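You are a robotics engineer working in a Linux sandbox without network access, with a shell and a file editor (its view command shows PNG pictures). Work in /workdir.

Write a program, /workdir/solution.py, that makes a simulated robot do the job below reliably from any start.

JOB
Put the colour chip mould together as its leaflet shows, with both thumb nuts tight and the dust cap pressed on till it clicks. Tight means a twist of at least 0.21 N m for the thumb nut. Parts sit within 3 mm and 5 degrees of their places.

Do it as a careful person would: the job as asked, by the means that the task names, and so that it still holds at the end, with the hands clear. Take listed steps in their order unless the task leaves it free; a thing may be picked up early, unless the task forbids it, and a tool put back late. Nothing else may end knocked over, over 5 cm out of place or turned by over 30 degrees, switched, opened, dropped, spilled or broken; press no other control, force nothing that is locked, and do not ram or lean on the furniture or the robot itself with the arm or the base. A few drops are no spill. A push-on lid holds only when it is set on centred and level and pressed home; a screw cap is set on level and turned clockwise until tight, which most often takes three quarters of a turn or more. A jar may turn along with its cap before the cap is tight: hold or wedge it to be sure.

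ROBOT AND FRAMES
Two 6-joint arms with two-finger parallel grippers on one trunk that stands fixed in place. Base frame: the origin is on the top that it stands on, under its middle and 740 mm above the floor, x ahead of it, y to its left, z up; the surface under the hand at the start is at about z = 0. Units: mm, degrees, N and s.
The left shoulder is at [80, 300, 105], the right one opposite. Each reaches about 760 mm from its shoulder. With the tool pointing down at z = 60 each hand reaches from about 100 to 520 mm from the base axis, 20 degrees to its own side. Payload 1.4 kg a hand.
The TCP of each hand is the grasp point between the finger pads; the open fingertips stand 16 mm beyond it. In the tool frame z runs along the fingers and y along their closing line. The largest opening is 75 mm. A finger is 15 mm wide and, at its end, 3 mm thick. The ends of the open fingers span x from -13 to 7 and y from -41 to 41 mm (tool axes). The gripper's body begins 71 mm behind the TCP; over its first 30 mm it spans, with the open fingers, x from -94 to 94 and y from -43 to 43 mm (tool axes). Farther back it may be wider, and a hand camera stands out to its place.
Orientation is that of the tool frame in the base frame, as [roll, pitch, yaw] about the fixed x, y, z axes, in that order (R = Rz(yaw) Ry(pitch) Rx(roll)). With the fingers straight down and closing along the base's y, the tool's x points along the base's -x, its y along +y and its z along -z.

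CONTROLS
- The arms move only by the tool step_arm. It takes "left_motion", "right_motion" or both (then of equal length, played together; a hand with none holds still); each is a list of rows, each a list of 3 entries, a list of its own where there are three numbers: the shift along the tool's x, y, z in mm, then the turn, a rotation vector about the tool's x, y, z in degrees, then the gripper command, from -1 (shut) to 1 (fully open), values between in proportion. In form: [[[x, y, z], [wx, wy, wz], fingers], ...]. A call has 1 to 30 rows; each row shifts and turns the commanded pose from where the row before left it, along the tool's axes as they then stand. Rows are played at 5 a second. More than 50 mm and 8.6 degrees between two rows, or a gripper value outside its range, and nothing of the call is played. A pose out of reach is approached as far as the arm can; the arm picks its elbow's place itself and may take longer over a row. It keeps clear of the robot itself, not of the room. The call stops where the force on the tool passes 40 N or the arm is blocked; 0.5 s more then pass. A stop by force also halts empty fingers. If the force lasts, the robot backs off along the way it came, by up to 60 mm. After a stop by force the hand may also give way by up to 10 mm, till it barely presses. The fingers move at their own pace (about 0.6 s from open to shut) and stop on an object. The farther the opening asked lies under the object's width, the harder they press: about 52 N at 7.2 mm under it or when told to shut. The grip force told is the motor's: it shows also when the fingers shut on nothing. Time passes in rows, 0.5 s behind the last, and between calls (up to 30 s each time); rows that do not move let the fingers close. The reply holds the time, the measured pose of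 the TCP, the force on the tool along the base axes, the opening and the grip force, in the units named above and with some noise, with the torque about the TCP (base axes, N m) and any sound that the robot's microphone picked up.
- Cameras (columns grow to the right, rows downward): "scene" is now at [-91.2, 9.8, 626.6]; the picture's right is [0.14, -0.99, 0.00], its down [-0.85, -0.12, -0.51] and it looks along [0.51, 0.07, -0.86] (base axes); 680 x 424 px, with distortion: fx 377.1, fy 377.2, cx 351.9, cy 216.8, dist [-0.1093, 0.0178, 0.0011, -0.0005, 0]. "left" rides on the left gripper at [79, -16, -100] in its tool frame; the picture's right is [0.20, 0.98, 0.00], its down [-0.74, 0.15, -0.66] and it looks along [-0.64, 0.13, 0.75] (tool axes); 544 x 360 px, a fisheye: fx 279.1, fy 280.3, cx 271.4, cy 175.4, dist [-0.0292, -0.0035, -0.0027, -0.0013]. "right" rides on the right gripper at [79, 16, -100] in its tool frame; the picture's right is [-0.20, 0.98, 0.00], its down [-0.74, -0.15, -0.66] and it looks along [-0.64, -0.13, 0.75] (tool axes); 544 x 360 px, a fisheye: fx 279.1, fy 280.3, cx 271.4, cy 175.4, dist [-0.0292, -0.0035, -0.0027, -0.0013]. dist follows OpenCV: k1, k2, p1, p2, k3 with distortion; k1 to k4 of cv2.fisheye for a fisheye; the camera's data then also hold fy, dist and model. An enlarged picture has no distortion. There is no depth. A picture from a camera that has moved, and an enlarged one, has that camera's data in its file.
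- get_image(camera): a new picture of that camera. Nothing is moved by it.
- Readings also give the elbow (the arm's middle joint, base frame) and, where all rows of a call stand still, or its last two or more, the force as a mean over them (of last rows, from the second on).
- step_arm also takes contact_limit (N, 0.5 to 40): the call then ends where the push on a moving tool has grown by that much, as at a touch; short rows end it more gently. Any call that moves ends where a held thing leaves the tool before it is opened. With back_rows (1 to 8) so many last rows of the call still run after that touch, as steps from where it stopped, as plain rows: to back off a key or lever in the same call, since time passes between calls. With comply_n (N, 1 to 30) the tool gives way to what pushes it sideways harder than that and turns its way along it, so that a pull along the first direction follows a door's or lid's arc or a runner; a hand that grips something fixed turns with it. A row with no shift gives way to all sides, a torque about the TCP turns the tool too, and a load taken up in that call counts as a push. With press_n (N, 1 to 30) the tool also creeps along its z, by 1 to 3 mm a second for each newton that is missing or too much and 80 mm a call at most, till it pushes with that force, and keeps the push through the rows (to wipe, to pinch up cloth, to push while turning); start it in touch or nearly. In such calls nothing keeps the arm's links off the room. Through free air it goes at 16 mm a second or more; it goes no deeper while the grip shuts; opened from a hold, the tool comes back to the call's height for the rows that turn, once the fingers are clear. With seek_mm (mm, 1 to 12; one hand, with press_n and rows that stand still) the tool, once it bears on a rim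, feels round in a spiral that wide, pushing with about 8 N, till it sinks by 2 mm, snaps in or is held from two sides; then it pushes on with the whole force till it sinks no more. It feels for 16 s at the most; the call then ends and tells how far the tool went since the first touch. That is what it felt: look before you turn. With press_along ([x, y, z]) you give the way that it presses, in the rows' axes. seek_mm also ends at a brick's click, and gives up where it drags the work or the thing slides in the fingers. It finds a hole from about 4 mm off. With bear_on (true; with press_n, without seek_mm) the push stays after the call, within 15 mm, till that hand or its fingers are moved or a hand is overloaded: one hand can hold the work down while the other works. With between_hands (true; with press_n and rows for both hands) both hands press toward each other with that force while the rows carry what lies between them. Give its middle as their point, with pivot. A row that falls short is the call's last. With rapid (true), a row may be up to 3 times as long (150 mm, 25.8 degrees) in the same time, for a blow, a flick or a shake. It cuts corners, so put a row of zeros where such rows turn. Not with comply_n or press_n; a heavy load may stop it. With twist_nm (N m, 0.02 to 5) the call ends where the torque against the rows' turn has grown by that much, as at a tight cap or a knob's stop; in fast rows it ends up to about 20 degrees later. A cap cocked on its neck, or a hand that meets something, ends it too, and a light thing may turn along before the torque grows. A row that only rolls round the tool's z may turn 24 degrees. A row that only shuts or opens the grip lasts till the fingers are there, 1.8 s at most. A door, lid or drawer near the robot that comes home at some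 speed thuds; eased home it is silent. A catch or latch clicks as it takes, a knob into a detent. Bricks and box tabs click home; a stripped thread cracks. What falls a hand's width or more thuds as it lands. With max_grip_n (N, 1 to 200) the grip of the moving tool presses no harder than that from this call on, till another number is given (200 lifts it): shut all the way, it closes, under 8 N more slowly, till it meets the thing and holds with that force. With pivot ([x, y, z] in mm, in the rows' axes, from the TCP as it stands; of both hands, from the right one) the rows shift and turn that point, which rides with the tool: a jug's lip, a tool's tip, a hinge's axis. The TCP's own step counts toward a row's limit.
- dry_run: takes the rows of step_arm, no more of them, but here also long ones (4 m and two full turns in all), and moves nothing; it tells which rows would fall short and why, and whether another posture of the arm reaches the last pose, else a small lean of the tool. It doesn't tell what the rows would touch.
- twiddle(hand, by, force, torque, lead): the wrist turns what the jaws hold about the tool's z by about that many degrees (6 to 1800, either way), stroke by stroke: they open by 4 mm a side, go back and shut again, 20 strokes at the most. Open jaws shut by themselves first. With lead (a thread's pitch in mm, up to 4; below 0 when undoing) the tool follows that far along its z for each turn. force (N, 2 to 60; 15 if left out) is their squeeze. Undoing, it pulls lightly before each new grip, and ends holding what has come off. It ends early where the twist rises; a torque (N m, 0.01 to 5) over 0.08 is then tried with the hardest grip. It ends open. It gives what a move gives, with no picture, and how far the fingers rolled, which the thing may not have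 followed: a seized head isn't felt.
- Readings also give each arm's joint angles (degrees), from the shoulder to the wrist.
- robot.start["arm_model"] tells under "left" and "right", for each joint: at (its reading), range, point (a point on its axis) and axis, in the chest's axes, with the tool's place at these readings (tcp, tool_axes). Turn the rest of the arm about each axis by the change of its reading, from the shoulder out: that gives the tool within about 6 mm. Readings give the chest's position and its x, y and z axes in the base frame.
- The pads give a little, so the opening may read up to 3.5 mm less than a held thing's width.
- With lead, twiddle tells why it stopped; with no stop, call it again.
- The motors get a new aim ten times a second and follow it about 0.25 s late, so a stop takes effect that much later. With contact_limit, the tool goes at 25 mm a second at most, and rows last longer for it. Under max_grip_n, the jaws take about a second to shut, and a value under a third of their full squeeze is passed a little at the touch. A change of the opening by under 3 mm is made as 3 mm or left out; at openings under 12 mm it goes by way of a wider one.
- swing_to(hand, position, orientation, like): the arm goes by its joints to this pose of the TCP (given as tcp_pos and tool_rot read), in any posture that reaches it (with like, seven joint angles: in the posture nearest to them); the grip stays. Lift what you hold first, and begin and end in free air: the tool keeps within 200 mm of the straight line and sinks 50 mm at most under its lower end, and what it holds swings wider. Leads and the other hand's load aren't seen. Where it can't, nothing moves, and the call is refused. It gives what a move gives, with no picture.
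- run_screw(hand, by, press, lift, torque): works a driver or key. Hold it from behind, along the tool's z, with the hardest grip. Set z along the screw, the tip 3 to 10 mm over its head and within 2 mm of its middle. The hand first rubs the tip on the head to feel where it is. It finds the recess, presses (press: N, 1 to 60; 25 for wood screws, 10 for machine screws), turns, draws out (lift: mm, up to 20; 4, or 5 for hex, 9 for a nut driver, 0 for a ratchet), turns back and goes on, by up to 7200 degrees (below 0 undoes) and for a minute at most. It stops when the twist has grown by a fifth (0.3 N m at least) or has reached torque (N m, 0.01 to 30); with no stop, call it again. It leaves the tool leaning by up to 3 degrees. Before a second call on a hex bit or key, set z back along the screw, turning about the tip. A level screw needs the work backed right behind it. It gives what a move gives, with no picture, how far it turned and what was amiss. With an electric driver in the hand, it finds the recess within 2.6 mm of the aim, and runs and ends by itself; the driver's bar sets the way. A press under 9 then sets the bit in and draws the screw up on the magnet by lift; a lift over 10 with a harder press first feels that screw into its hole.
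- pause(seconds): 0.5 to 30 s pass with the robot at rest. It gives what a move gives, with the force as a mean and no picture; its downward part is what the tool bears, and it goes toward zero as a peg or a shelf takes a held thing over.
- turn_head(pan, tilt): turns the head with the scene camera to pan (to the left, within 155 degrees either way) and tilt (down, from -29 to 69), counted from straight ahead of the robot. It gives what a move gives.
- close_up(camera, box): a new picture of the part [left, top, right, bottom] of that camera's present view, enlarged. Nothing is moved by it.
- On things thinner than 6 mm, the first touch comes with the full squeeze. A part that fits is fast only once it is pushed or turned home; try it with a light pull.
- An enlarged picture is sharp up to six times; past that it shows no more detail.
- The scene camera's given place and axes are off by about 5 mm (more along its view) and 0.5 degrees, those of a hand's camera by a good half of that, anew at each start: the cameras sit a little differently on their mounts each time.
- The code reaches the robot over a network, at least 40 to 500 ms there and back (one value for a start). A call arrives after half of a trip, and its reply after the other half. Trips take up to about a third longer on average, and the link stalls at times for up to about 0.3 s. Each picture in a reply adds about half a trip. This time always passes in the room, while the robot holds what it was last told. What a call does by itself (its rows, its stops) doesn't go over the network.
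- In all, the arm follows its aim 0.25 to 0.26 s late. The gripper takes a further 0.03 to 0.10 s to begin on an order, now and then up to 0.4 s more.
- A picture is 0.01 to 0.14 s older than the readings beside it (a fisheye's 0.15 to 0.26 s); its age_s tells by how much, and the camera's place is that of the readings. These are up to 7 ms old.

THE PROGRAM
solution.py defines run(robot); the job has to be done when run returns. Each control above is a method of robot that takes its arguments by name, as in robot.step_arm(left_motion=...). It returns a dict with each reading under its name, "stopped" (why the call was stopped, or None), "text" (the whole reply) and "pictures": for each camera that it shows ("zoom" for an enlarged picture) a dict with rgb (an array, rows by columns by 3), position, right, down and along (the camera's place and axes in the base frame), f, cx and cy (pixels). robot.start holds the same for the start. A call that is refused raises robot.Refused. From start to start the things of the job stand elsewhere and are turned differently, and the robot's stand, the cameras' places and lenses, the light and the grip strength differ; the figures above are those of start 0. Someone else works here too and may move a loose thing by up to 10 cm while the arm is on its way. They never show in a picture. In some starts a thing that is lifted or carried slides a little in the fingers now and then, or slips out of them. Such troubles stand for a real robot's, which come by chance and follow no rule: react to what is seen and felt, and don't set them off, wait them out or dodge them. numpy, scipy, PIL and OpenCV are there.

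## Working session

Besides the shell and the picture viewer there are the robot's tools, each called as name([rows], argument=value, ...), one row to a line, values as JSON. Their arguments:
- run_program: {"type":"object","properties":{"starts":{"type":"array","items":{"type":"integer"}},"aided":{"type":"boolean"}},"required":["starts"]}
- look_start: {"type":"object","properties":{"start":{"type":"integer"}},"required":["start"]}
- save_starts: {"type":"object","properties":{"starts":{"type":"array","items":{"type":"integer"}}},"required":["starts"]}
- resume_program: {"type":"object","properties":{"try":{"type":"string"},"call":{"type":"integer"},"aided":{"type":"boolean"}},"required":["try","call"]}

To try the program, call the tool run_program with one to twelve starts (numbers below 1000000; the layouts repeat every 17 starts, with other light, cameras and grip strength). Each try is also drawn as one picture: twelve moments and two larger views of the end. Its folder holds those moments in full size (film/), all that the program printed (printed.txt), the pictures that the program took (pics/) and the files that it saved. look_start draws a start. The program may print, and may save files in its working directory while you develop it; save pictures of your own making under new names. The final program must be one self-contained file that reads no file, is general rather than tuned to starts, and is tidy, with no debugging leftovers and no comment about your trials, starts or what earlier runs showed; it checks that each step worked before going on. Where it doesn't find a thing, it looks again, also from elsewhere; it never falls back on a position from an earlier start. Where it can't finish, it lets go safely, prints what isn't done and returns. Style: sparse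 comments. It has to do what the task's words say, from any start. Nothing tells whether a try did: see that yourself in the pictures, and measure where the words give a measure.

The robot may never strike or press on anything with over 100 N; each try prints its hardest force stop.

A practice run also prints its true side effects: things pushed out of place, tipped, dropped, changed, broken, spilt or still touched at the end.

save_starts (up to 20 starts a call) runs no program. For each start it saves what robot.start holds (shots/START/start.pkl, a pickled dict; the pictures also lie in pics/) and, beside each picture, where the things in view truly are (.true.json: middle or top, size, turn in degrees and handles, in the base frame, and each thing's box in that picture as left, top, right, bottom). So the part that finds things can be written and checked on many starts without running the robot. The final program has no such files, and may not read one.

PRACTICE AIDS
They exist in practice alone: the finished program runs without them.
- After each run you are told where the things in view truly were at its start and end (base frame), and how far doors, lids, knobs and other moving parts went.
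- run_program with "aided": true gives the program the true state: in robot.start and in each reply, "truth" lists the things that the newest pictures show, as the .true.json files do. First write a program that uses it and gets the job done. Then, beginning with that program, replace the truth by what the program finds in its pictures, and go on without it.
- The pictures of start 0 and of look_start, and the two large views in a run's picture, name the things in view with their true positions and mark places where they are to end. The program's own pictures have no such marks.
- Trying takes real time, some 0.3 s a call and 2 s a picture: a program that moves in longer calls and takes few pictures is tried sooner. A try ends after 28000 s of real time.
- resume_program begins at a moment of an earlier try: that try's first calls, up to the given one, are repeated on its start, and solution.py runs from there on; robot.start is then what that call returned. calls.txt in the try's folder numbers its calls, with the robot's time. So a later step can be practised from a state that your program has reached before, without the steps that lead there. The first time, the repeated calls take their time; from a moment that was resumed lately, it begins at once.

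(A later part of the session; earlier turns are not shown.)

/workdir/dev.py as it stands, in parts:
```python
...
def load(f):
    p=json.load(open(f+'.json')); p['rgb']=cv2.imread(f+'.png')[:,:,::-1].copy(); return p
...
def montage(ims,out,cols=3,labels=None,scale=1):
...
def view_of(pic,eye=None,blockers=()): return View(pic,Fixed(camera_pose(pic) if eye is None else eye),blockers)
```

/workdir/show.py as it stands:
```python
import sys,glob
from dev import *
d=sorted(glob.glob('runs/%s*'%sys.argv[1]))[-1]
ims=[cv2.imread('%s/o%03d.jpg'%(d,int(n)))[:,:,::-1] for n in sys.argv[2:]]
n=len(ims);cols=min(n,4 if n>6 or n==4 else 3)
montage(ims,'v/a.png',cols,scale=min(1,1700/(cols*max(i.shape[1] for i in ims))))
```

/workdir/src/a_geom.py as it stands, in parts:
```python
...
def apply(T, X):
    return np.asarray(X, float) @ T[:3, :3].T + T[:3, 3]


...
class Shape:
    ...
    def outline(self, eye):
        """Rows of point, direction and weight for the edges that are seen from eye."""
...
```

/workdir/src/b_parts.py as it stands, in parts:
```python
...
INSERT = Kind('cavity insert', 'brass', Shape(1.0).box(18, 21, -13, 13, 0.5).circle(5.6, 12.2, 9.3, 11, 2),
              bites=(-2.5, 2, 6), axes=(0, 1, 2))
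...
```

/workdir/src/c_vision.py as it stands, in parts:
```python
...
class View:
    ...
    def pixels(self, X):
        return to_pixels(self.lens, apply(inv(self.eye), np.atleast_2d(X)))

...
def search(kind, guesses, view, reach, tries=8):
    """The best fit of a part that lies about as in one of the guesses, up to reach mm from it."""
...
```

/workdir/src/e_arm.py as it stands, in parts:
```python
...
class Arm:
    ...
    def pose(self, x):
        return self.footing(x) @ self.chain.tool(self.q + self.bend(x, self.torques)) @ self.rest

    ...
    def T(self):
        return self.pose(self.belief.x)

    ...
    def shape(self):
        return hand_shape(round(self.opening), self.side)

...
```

```bash
cd /workdir && ls runs/ && ls runs/011_start5 | head -80 && cat runs/011_start5/log.txt | cut -c1-190
```

```text
002_start5
003_start5
004_start5
005_start5
006_start0
006_start11
006_start4
006_start8
007_start1
007_start2
007_start3
007_start5
007_start6
007_start7
007_start9
008_start10
008_start12
008_start13
008_start14
008_start15
008_start16
009_start14
009_start31
010_start5
011_start5
calls.txt
film
film.png
log.txt
o001.jpg
o002.jpg
o003.jpg
o004.jpg
o005.jpg
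o006.jpg
o007.jpg
o008.jpg
o009.jpg
o010.jpg
o011.jpg
o012.jpg
o013.jpg
o014.jpg
o015.jpg
o016.jpg
o017.jpg
o018.jpg
o019.jpg
o020.jpg
o021.jpg
o022.jpg
o023.jpg
o024.jpg
o025.jpg
o026.jpg
o027.jpg
o028.jpg
o029.jpg
o030.jpg
o031.jpg
o032.jpg
o033.jpg
o034.jpg
o035.jpg
o036.jpg
o037.jpg
o038.jpg
pics
printed.txt
solution.py
    9   grip left 70 -> 69.9 0.0
   14   o1 fingers score 0.62 seen 248 sur 12 d [-3.4  2.4  1.3] [ 0.9  0.7 -0.4] at [244.3  41.8 141.2]
   15   o2 bolster score 0.88 seen 876 sur 4 d [-4.2 -6.5  2.2] [-2.1  0.5  3.6] at [240.8   8.5  32.2]
   16   grip left 40 -> 40.0 0.0
   19   o3 fingers score 0.79 seen 251 sur 41 d [-1.2  0.2  2.4] [ 0.6 -0.   0.2] at [226.8  52.2 156.2]
   20   o4 bolster score 0.85 seen 1041 sur 9 d [ 2.9  3.2 -0.4] [0.6 0.1 0.5] at [247.6  18.2  29.6]
   21   grip left 15 -> 15.0 0.0
   23   o5 fingers score 0.82 seen 111 sur 38 d [-1.6  1.3  0.6] [ 0.  -0.3  0.3] at [227.   79.3 124.4]
   24   o6 bolster score 0.82 seen 971 sur 8 d [-2.6 -0.9 -0.6] [-0.2  0.6 -0.3] at [242.1  14.8  29.4]
   25   grip left 55 -> 55.0 0.0
   28   o7 fingers score 0.83 seen 180 sur 32 d [0.4 0.1 1.1] [-0.  -0.1  0.2] at [267.3  28.6 149.8]
   28   o8 bolster score 0.86 seen 931 sur 7 d [-2.1 -0.4 -0.3] [ 0.2  0.6 -0.1] at [242.8  15.4  29.7]
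   28 CAL left [ 0.5  0.1  0.6  0.5  1.2 -3.  -0.1 -0.   0.  -0.1  0.1 -0.   0.   0.   0.   0.7  0.2  0.6  5.5 -1.7 -0.4  0.1 -0.8 -0.   1.   0.8  5.3 -0.5 -0.1 -0.2]
   35   grip right 70 -> 69.9 0.1
   40   o9 fingers score 0.91 seen 229 sur 11 d [-1.6  2.1  2.5] [-0.9  0.2 -0.1] at [237.  -25.3 145.6]
   41   o10 bolster score 0.89 seen 932 sur 0 d [ 3.6 -6.4 -2.6] [-0.9  0.4 -0.8] at [248.4   9.3  27.4]
   42   grip right 40 -> 40.0 0.1
   45   o11 fingers score 0.84 seen 206 sur 11 d [ 0.2 -0.7  0.4] [ 0.2 -0.1 -0.1] at [246.8  -0.1 160.7]
   46   o12 bolster score 0.93 seen 949 sur 4 d [-1.6 -0.3  1.4] [-0.2  0.2  0.2] at [243.4  15.4  31.4]
   47   grip right 15 -> 15.0 0.0
   49   o13 fingers score 0.64 seen 109 sur 29 d [ 0.  -0.6 -0. ] [ 0.3 -0.1  0.1] at [226.1 -38.7 125.3]
   50   o14 bolster score 0.85 seen 944 sur 9 d [ 2.7 -1.1 -0.4] [ 0.1  0.2 -0.5] at [247.6  14.7  29.6]
   51   grip right 55 -> 55.0 0.1
   54   o15 fingers score 0.90 seen 253 sur 6 d [0.2 0.  0. ] [-0.   0.1  0.1] at [208.7 -23.1 149.5]
   54   o16 bolster score 0.93 seen 1029 sur 11 d [ 2.8 -2.6 -0.9] [-0.3 -0.5 -0.3] at [247.8  13.2  29.1]
   54 CAL right [ 0.2 -0.2  0.  -0.9 -0.8 -0.7  0.2  0.  -0.1 -0.  -0.2  0.   0.   0.  -0.   0.8  0.3  0.6 -2.8  0.5 -1.3  0.1 -0.5  0.  -3.4 -3.   1.4 -0.4  0.4  0.1]
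   55 plan runner block right cost 21.4 from [88.  58.1 31.5] z [  0.   0. -10.] to [244.   15.6  47.5] z [ -0.  -0. -10.] seat 0 [32, 32]
   55 plan runner block right cost 21.4 from [88.  58.1 31.5] z [  0.   0. -10.] to [244.   15.6  47.5] z [ -0.  -0. -10.] seat 0 [32, 32]
   61   grip right 45.0 -> 45.0 0.1
   63   o17 search runner block 0.91 [92.  56.9 12.4] axis [-0.2  0.1 10. ]
   63   o18 runner block score 0.91 seen 263 sur 7 d [ 0.3 -0.1 -0.6] [-0.5 -1.2 -0. ] at [92.  56.9 12.4]
   63 plan runner block right cost 21.0 from [90.3 57.8 31.5] z [  0.1  -0.  -10. ] to [244.1  15.6  47.5] z [ -0.   0. -10.] seat 0 [32, 32]
   65   grip right 32 -> 32.0 0.1
   66   go [90.3 57.8 66.5] miss [-1.7 -1.5  3.3] [0.1 0.  0.3] lag [0. 0. 0.]
   67   go [90.3 57.8 49.3] miss [-0.8 -0.8 -1. ] [-0.2  0.2 -0. ] lag [ 2.   1.7 -2.1]
   68   o19 runner block score 0.84 seen 261 sur 7 d [ 0.3 -0.2 -0.2] [ 0.4 -0.4  0.1] at [91.8 57.4 12.8]
   70   go [90.2 57.1 35.5] miss [-0.6 -0.3 -1.4] [ 0.1  0.4 -0.1] lag [ 2.3  0.9 -1.6]
   70   go [90.2 57.1 31.5] miss [-0.2 -0.5  0.4] [ 0.2  0.4 -0.1] lag [ 2.3  0.9 -1.6]
   71   grip right 0 -> 19.4 59.9
   73   go [89.9 56.8 76.9] miss [ 0.7 -1.  -0.6] [-0.8  0.3 -0.1] lag [2.  2.2 3.3]
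   75   o20 runner block score 0.93 seen 163 sur 1 d [-0.1 -0.1 -0.7] [ 0.6 -0.4  0.2] at [92.3 55.4 57. ]
   75   held [-1.3 -0.1 19.5] axis [  0.7  -0.6 -57.3]
   83   go [244.   15.8  92.6] miss [2.2 0.6 1.8] [-0.4 -0.1  0. ] lag [2.  2.2 3.3]
   84   o21 runner block score 0.84 seen 164 sur 3 d [ 0.3 -0.1 -1.6] [-0.1 -0.5  0.1] at [248.1  15.7  73.7]
   84   held [-1.4 -0.1 20.9] axis [  1.2  -0.5 -57.3]
   85   o22 bolster score 0.92 seen 988 sur 1 d [ 0.6 -0.4  0. ] [ 0.1 -0.2 -0. ] at [245.6  15.2  30.1]
   89   go [244.   15.7  70.9] miss [ 0.9  0.4 -0.1] [-0.7 -0.3  0.2] lag [-1.1  1.9  2.3]
   90   o23 runner block score 0.83 seen 165 sur 0 d [0.  0.  0.1] [ 0.  -1.2  0. ] at [246.1  15.5  50.5]
   90   held [-1.5 -0.1 20.8] axis [  2.4  -0.5 -57.2]
   90   o24 bolster score 0.83 seen 443 sur 7 d [-0.5  0.4  0.6] [-0.   0.3 -0. ] at [244.5  15.7  30.6]
   93   go [244.5  15.9  68.8] miss [-0.4  0.3 -1. ] [-0.7 -0.3  0.1] lag [-0.5  1.5  3.7]
   93   go [244.5  15.9  67.3] miss [-0.4  0.3  0.5] [-0.7 -0.3  0.1] lag [-0.5  1.5  3.7]
   95   go [244.5  15.9  66.3] miss [-0.8 -0.6 -0.5] [-0.8 -0.2  0.1] lag [0.2 1.6 3.3]
   97   above -3.5 part at [246.2  15.8  39.5] off [0.9 0.3] F [1.3, 0.6, -1.9]
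   97   stir 2
  101   above -8.3 part at [246.1  14.4  34.7] off [ 0.9 -0.9] F [-0.2, -0.2, -1.5]
  101   above -1.3 part at [246.1  14.4  34.7] off [ 0.9 -0.9] F [-0.2, -0.2, -1.5]
  103   above 2.0 part at [245.8  15.5  31. ] off [0.6 0.1] F [-0.5, -0.3, -1.3]
  103   stir 2
  109   above 0.7 part at [245.3  15.4  29.7] off [ 0.1 -0. ] F [-0.2, -1.1, -0.4]
  110   above 0.5 part at [245.6  15.6  29.5] off [0.4 0.2] F [-0.1, 0.6, 1.8]
  110   above 0.5 part at [245.6  15.6  29.5] off [0.4 0.2] F [-0.1, 0.6, 1.8]
  113   grip right 32 -> 32.4 0.1
  115   o25 runner block score 0.87 seen 210 sur 0 d [-0.5 -0.7 -0.2] [-0.2  0.7 -0.2] at [245.4  14.6  29.5]
  115 INSTALLED runner block [  0.6   0.6   0.7  -0.9   0.3 179.8] clock 51.9
  116 plan cavity insert left cost 21.1 from [324.2 259.5  39.5] z [  0.   0. -10.] to [245.2 -12.   47.5] z [ -0.   0. -10.] seat 0 [54, 54]
  116 plan cavity insert left cost 21.5 from [330.2 187.7  39.5] z [  0.   0. -10.] to [245.2 -12.   47.5] z [ -0.   0. -10.] seat 0 [54, 54]
  116 plan cavity insert left cost 21.1 from [324.2 259.5  39.5] z [  0.   0. -10.] to [245.2 -12.   47.5] z [ -0.   0. -10.] seat 0 [54, 54]
  126   grip left 67.0 -> 67.0 0.1
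  128   o26 search cavity insert 0.93 [325.6 262.1  20.8] axis [-0.1 -0.1 10. ]
  129   o27 cavity insert score 0.93 seen 163 sur 1 d [ 0.   0.  -0.1] [ 0.3 -0.5 -0. ] at [325.5 262.   20.9]
  129 plan cavity insert left cost 20.1 from [324.1 261.2  39.4] z [  0.1   0.  -10. ] to [245.1  45.2  47.5] z [ -0.   0. -10.] seat 1 [54, 54]
  130   grip left 54 -> 54.0 0.1
  131   go [324.1 261.2  74.4] miss [-1.2 -0.8  0. ] [-0.1  0.   0.2] lag [0. 0. 0.]
  132   go [324.1 261.2  57.1] miss [ 0.2 -0.5  2.2] [ 0.  -0.3  0.3] lag [0. 0. 0.]
  133   o28 cavity insert score 0.95 seen 162 sur 3 d [-0.6  1.2 -0.7] [ 0.2 -0.1  0. ] at [324.5 262.9  20.2]
  134   go [323.6 262.   43.4] miss [-0.3  0.2  0.2] [-0.1 -0.1  0. ] lag [ 1.   2.3 -1.6]
  136   go [323.6 262.   39.4] miss [-0.   0.4 -0. ] [-0.2 -0.   0. ] lag [ 0.1  2.1 -1.9]
  137   grip left 0 -> 41.9 60.1
  140   go [324.1 261.9  84.1] miss [-0.1  0.8 -2.6] [ 0.1  0.9 -0.1] lag [0.  1.3 3.8]
  141   o29 cavity insert score 0.89 seen 160 sur 4 d [ 0.3  0.8 -0.2] [0.4 0.4 0.1] at [325.  264.2  63. ]
  141   held [-1.2  0.5 18.2] axis [ -0.1  -0.5 -57.3]
  152   go [244.8  45.4 103.3] miss [-1.  -0.3  0.7] [0.1 0.4 0.1] lag [0.  1.3 3.8]
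  153   o30 cavity insert score 0.82 seen 140 sur 1 d [-0.  -0.1 -0.2] [ 1.   0.1 -0.2] at [243.3  43.7  85.2]
  153   held [-1.3  0.4 18.5] axis [ -1.   -0.4 -57.3]
  153   o31 bolster score 0.90 seen 665 sur 1 d [0.3 0.2 0.1] [0.  0.1 0.1] at [245.5  15.8  30.1]
  157   go [244.9  45.8  80.5] miss [-0.6  0.2 -0.2] [0.6 0.4 0.1] lag [2.4 0.1 4.3]
  158   o32 cavity insert score 0.91 seen 139 sur 0 d [0.  0.1 0.3] [-0.5 -0.1  0. ] at [243.4  44.6  62.1]
  158   held [-1.2  0.4 18.2] axis [ -0.5  -0.4 -57.3]
  158   o33 bolster score 0.85 seen 440 sur 10 d [ 0.9  0.6 -0.1] [0.1 0.1 0.1] at [246.1  16.1  29.9]
  161   go [245.   45.5  78.3] miss [-0.3  0.   0.2] [0.4 0.5 0.1] lag [3.  0.1 3.7]
  163   go [245.   45.5  76.8] miss [ 0.1 -1.5  0.5] [0.2 0.3 0.1] lag [3.1 1.7 2.7]
  164   go [245.   45.5  75.8] miss [ 0.2 -0.1 -0.8] [0.3 0.5 0.1] lag [3.1 1.7 2.7]
  165   above -7.1 part at [246.6  44.6  48. ] off [1.3 0.5] F [-0.5, -0.3, -2.8]
  165   above -7.1 part at [246.6  44.6  48. ] off [1.3 0.5] F [-0.5, -0.3, -2.8]
  165   above -0.1 part at [246.6  44.6  48. ] off [1.3 0.5] F [-0.5, -0.3, -2.8]
  167   above 2.4 part at [246.5  44.1  42.5] off [1.2 0.1] F [-0.1, -0.6, -0.8]
  167   stir 2
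  174   above -2.4 part at [246.1  44.6  37.7] off [1.  0.5] F [-0.6, 0.1, -3.1]
  176   above 0.1 part at [246.1  44.1  32.2] off [1. 0.] F [-0.4, -0.6, -2.8]
  176   above 0.1 part at [246.1  44.1  32.2] off [1. 0.] F [-0.4, -0.6, -2.8]
  179   above 2.2 part at [246.2  43.8  31.3] off [ 1.1 -0.3] F [-0.3, -1.3, 3.9]
  179   stir 2
  187   above 2.2 part at [246.3  44.1  31.3] off [1.1 0.2] F [-0.5, -0.4, 2.2]
  190   grip left 54 -> 53.8 0.0
  192   o34 cavity insert score 0.93 seen 159 sur 3 d [-1.5  0.5  0.9] [ 1.1  0.5 -0.2] at [243.9  43.9  32.5]
  192 INSTALLED cavity insert [-0.7  0.9  3.1  0.7 -0.4 -0.6] clock 214.8
  192 plan cavity insert left cost 20.9 from [330.2 187.7  39.5] z [  0.   0. -10.] to [245.4 -12.1  47.5] z [ -0.   0. -10.] seat 0 [54, 54]
  193 plan cavity insert left cost 20.9 from [330.2 187.7  39.5] z [  0.   0. -10.] to [245.4 -12.1  47.5] z [ -0.   0. -10.] seat 0 [54, 54]
  197   grip left 67.0 -> 66.8 0.0
  199   o35 search cavity insert 0.92 [331.9 188.4  20.5] axis [-0.1 -0.  10. ]
  200   o36 cavity insert score 0.92 seen 163 sur 1 d [ 0.1 -0.1 -0.4] [ 0.1 -0.3 -0.1] at [331.8 188.4  20.6]
  200 plan cavity insert left cost 20.4 from [330.8 189.   39.4] z [  0.   0. -10.] to [245.5 -12.1  47.5] z [ -0.   0. -10.] seat 0 [54, 54]
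  201   grip left 54 -> 53.8 0.0
  202   go [330.8 189.   74.4] miss [-0.3 -0.5  2.8] [-0.1 -0.1 -0.1] lag [0. 0. 0.]
  204   go [330.8 189.   57. ] miss [-0.4  0.6 -1.5] [-0.1  0.   0.1] lag [ 0.7  2.1 -2.7]
  205   o37 cavity insert score 0.95 seen 162 sur 0 d [ 0.2  0.2 -0.3] [ 0.  -0.1  0. ] at [331.9 188.6  20.6]
  205   go [330.9 189.2  43.4] miss [-0.3  0.  -0.7] [-0.1  0.1  0. ] lag [ 0.7  2.1 -2.7]
  208   go [330.9 189.2  39.4] miss [-0.2  0.5 -0.7] [-0.1  0.1  0. ] lag [ 0.7  0.4 -1.5]
  209   grip left 0 -> 41.9 60.6
  212   go [330.5 189.1  83.6] miss [ 0.2 -0.2 -3.5] [ 0.3  0.8 -0.1] lag [0.4 0.2 5.2]
  213   o38 cavity insert score 0.92 seen 157 sur 2 d [0.7 0.  0.2] [-0.1 -0.  -0.2] at [332.3 188.3  62.7]
  213   held [-1.6  0.3 17.4] axis [  0.1   0.1 -57.3]
  214   STOPPED stopped in row 5 (left hand): the held thing left the tool; the commanded pose is now the measured one
```

```bash
cd /workdir && cat dev.py && tail -40 runs/011_start5/calls.txt | cut -c1-200 && cat runs/011_start5/printed.txt | tail -40
```

```text
import glob,pickle,json,sys,os
for _f in sorted(glob.glob('/workdir/src/*.py')): exec(compile(open(_f).read(),_f,'exec'),globals())
np.set_printoptions(suppress=True,linewidth=170,precision=2)
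def load(f):
    p=json.load(open(f+'.json')); p['rgb']=cv2.imread(f+'.png')[:,:,::-1].copy(); return p
def draw(view,items,k=1,gain=1.0):
    im=np.clip(view.rgb*gain,0,255).astype(np.uint8)
    if k!=1: im=cv2.resize(im,None,fx=k,fy=k,interpolation=cv2.INTER_CUBIC)
    for it in items:
        shape,T=it[:2]; col=it[2] if len(it)>2 else (0,255,0)
        rows=view.outline(shape,T)
        if len(rows):
            for u,v in (view.pixels(apply(T,rows[:,:3]))+.5)*k-.5: im[int(round(v)),int(round(u))]=col
    return im
def montage(ims,out,cols=3,labels=None,scale=1):
    h=max(i.shape[0] for i in ims);w=max(i.shape[1] for i in ims)
    W=np.zeros((h*((len(ims)+cols-1)//cols),w*min(cols,len(ims)),3),np.uint8)
    for n,i in enumerate(ims):
        i=np.ascontiguousarray(i).astype(np.uint8)
        if labels: cv2.putText(i,str(labels[n]),(4,16),0,.5/min(scale,1)**.5,(255,255,0),1)
        W[(n//cols)*h:(n//cols)*h+i.shape[0],(n%cols)*w:(n%cols)*w+i.shape[1]]=i
    if scale!=1: W=cv2.resize(W,None,fx=scale,fy=scale,interpolation=cv2.INTER_AREA)
    cv2.imwrite(out,W[:,:,::-1])
def rpose(r,h): return pose(r[h+'_tcp_pos'],Rotation.from_euler('xyz',r[h+'_tool_rot'],degrees=True).as_matrix())
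class Fixed:
    def __init__(s,T): s.T=T;s.belief=Belief();s.lens_slots=[]
    def eye(s,x,lens): return s.T
def view_of(pic,eye=None,blockers=()): return View(pic,Fixed(camera_pose(pic) if eye is None else eye),blockers)
105 188.2 s step_arm
106 189.2 s step_arm
107 190.3 s step_arm
108 190.4 s close_up
109 192.0 s step_arm
110 193.0 s step_arm
111 194.1 s step_arm
112 195.1 s step_arm
113 196.1 s step_arm
114 197.7 s step_arm
115 199.1 s step_arm
116 203.3 s step_arm
117 204.7 s step_arm
118 206.1 s step_arm
119 210.4 s step_arm
120 211.4 s step_arm
121 212.6 s step_arm
122 214.8 s step_arm
123 214.9 s close_up
124 217.2 s step_arm
125 220.2 s step_arm
126 221.6 s step_arm
127 222.6 s step_arm
128 222.7 s close_up
129 225.9 s step_arm
130 226.9 s step_arm
131 228.1 s step_arm
132 229.1 s step_arm
133 230.1 s step_arm
134 230.2 s close_up
135 231.5 s step_arm
136 232.5 s step_arm
137 233.5 s step_arm
138 234.5 s step_arm
139 235.6 s step_arm
140 236.8 s step_arm
141 238.4 s step_arm
142 239.5 s step_arm
143 239.6 s close_up
144 241.7 s step_arm
Not done: the left arm was stopped: stopped in row 5 (left hand): the held thing left the tool; the commanded pose is now the measured one
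```

```bash
cd /workdir && python3 show.py 011 24 25 32 33 34 38 && ls runs/011_start5/film runs/011_start5/pics | head -70
```

```text
runs/011_start5/film:
00_0s.png
01_14s.png
02_34s.png
03_49s.png
04_71s.png
05_92s.png
06_110s.png
07_132s.png
08_161s.png
09_183s.png
10_217s.png
11_242s.png

runs/011_start5/pics:
000_left.json
000_left.png
000_right.json
000_right.png
000_scene.json
000_scene.png
009_scene.json
009_scene.png
014_zoom.json
014_zoom.png
018_zoom.json
018_zoom.png
022_zoom.json
022_zoom.png
026_zoom.json
026_zoom.png
036_zoom.json
036_zoom.png
040_zoom.json
040_zoom.png
044_zoom.json
044_zoom.png
048_zoom.json
048_zoom.png
054_zoom.json
054_zoom.png
061_zoom.json
061_zoom.png
070_zoom.json
070_zoom.png
076_zoom.json
076_zoom.png
082_zoom.json
082_zoom.png
099_zoom.json
099_zoom.png
108_zoom.json
108_zoom.png
112_zoom.json
112_zoom.png
122_zoom.json
122_zoom.png
128_zoom.json
128_zoom.png
132_zoom.json
132_zoom.png
149_zoom.json
149_zoom.png
155_zoom.json
155_zoom.png
162_zoom.json
162_zoom.png
171_zoom.json
171_zoom.png
```

View /workdir/v/a.png

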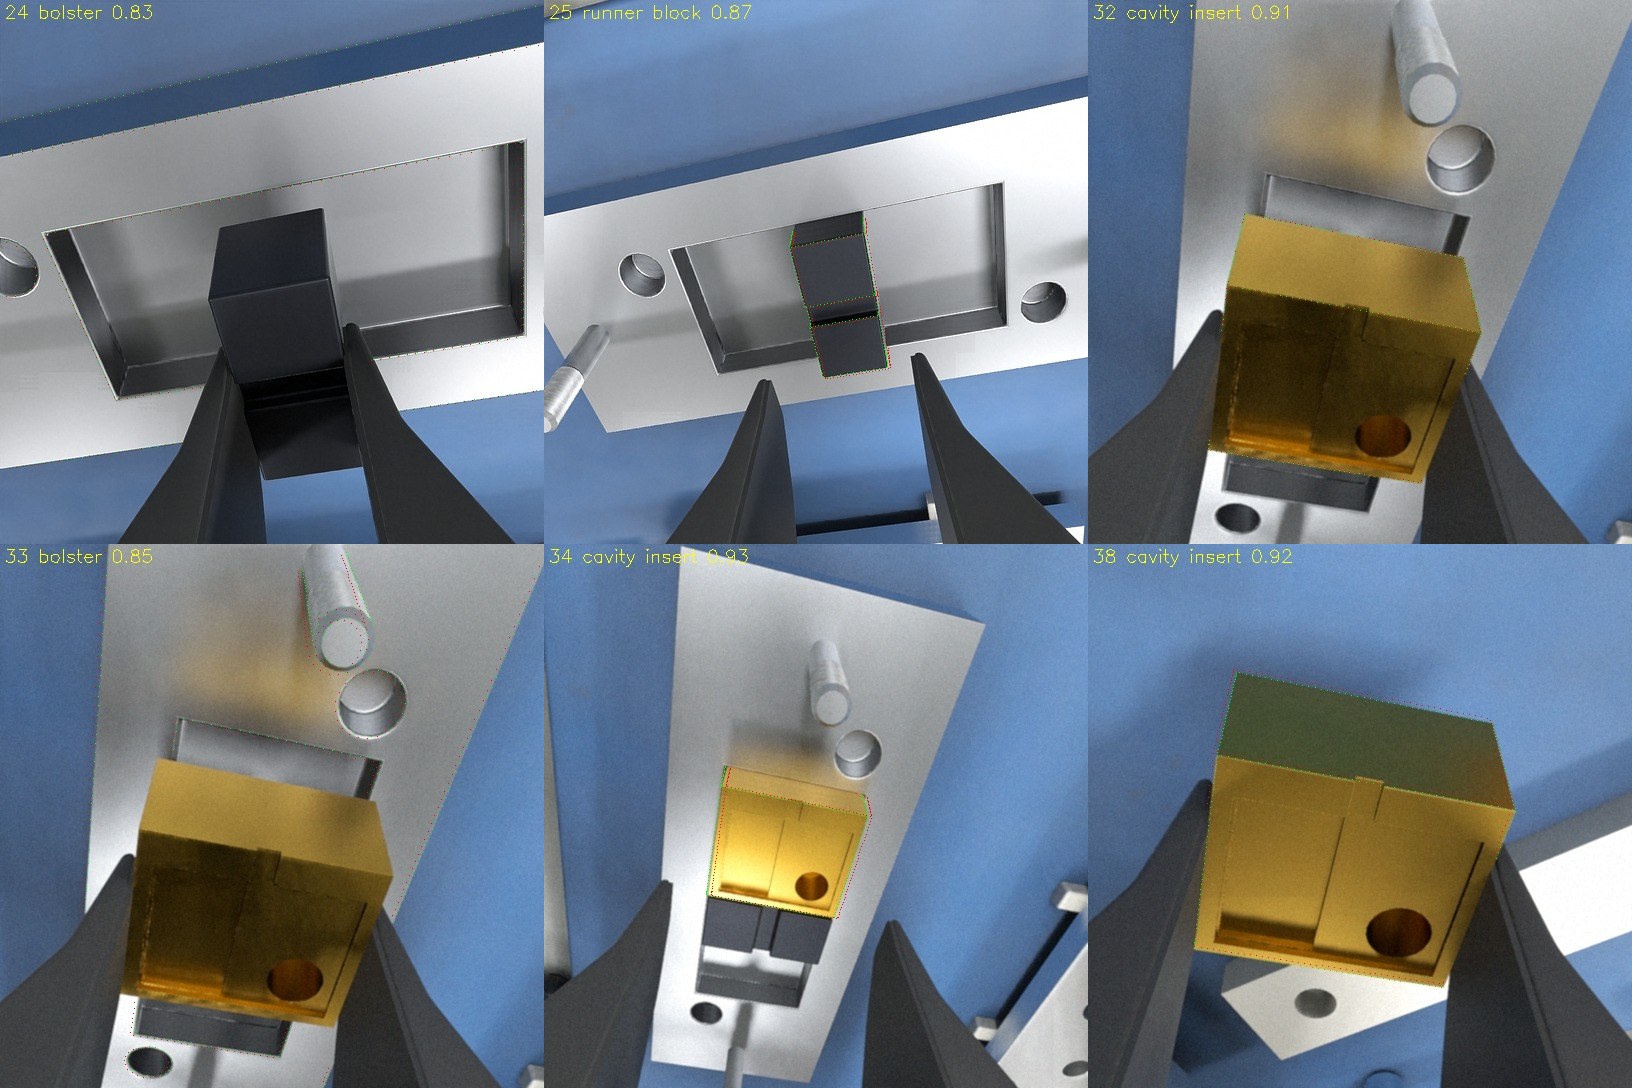

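View /workdir/runs/011_start5/film.png

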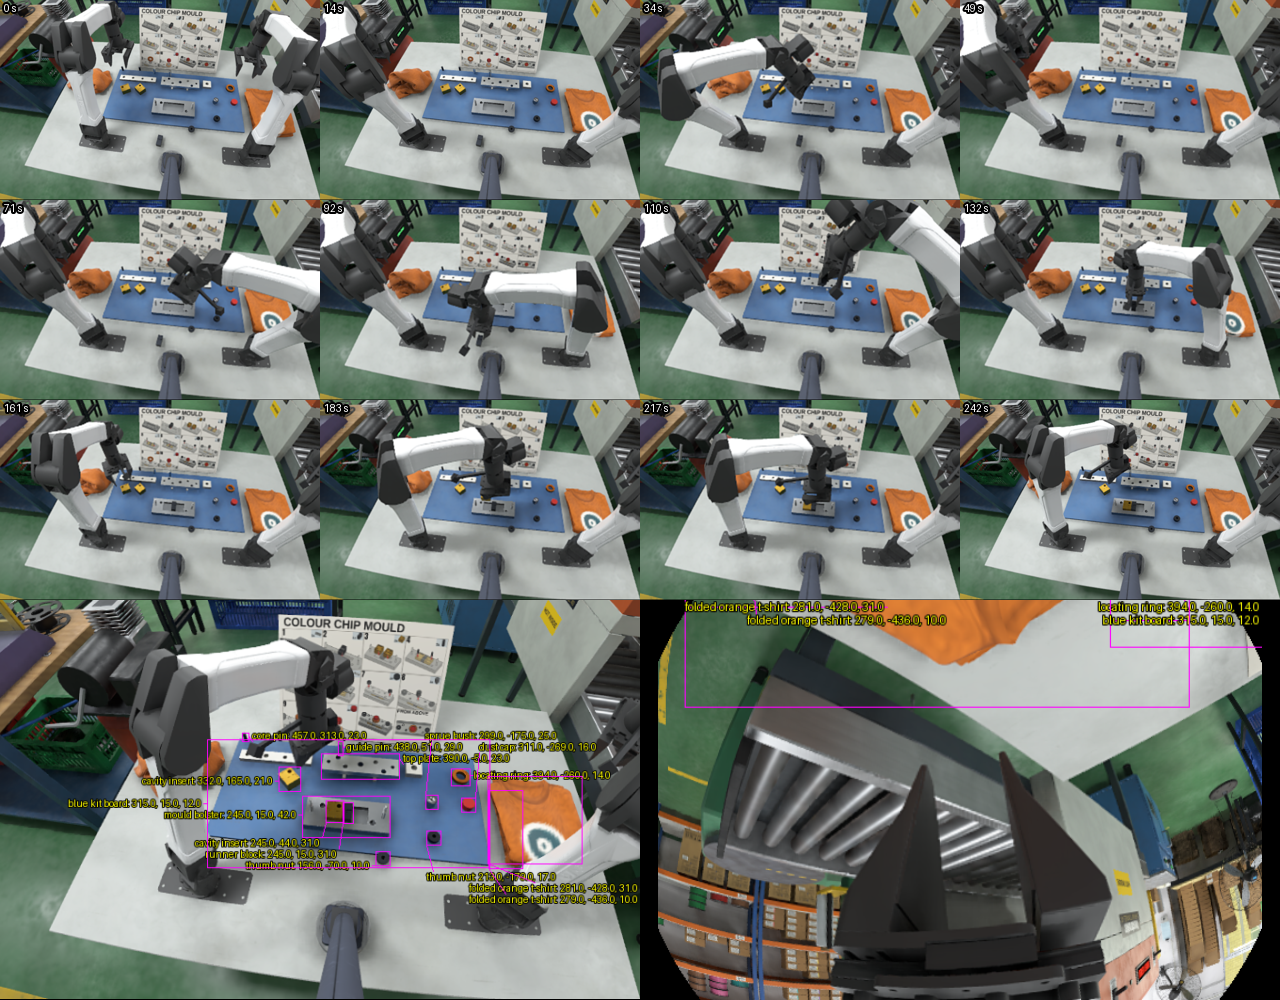

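```bash
cd /workdir
cat > t.py <<'E'
from dev import *
print(len(INSERT.shape.edges), len(INSERT.shape.outline(np.array([0,0,200.]))))
ims=[]
for f,at in (('171',(332.3,188.3,62.7)),('162',(331.9,188.6,20.6)),('149',(243.9,43.9,32.5))):
    pic=load('runs/011_start5/pics/%s_zoom'%f); v=view_of(pic)
    fit=search(INSERT,[pose(at)@a for a in INSERT.attitudes[:24]],v,25)
    print(fit.score,fit.T[:3,3],fit.T[:3,2])
    k=12; xs=np.arange(-22*k,22*k)/k; ys=np.arange(-24*k,24*k)/k
    X,Y=np.meshgrid(xs,-ys)
    uv=v.pixels(apply(fit.T,np.c_[X.ravel(),Y.ravel(),np.full(X.size,13.)])).reshape(*X.shape,2).astype(np.float32)
    im=cv2.remap(pic['rgb'],uv,None,cv2.INTER_CUBIC)
    for t in range(-20,21,5):
        cv2.line(im,(int((t+22)*k),0),(int((t+22)*k),8),(0,255,0)); cv2.line(im,(0,int((24-t)*k)),(8,int((24-t)*k)),(0,255,0))
    ims.append(im)
montage(ims,'v/a.png',3)
E
python3 t.py
```

```text
451 160
0.8096540577165936 [327.52 184.63  60.31] [-0.03 -0.01 -1.  ]
0.951874018193567 [325.55 185.9   22.78] [-0.    0.02  1.  ]
0.8461483262153127 [236.54  44.37  36.52] [0.04 0.01 1.  ]
```

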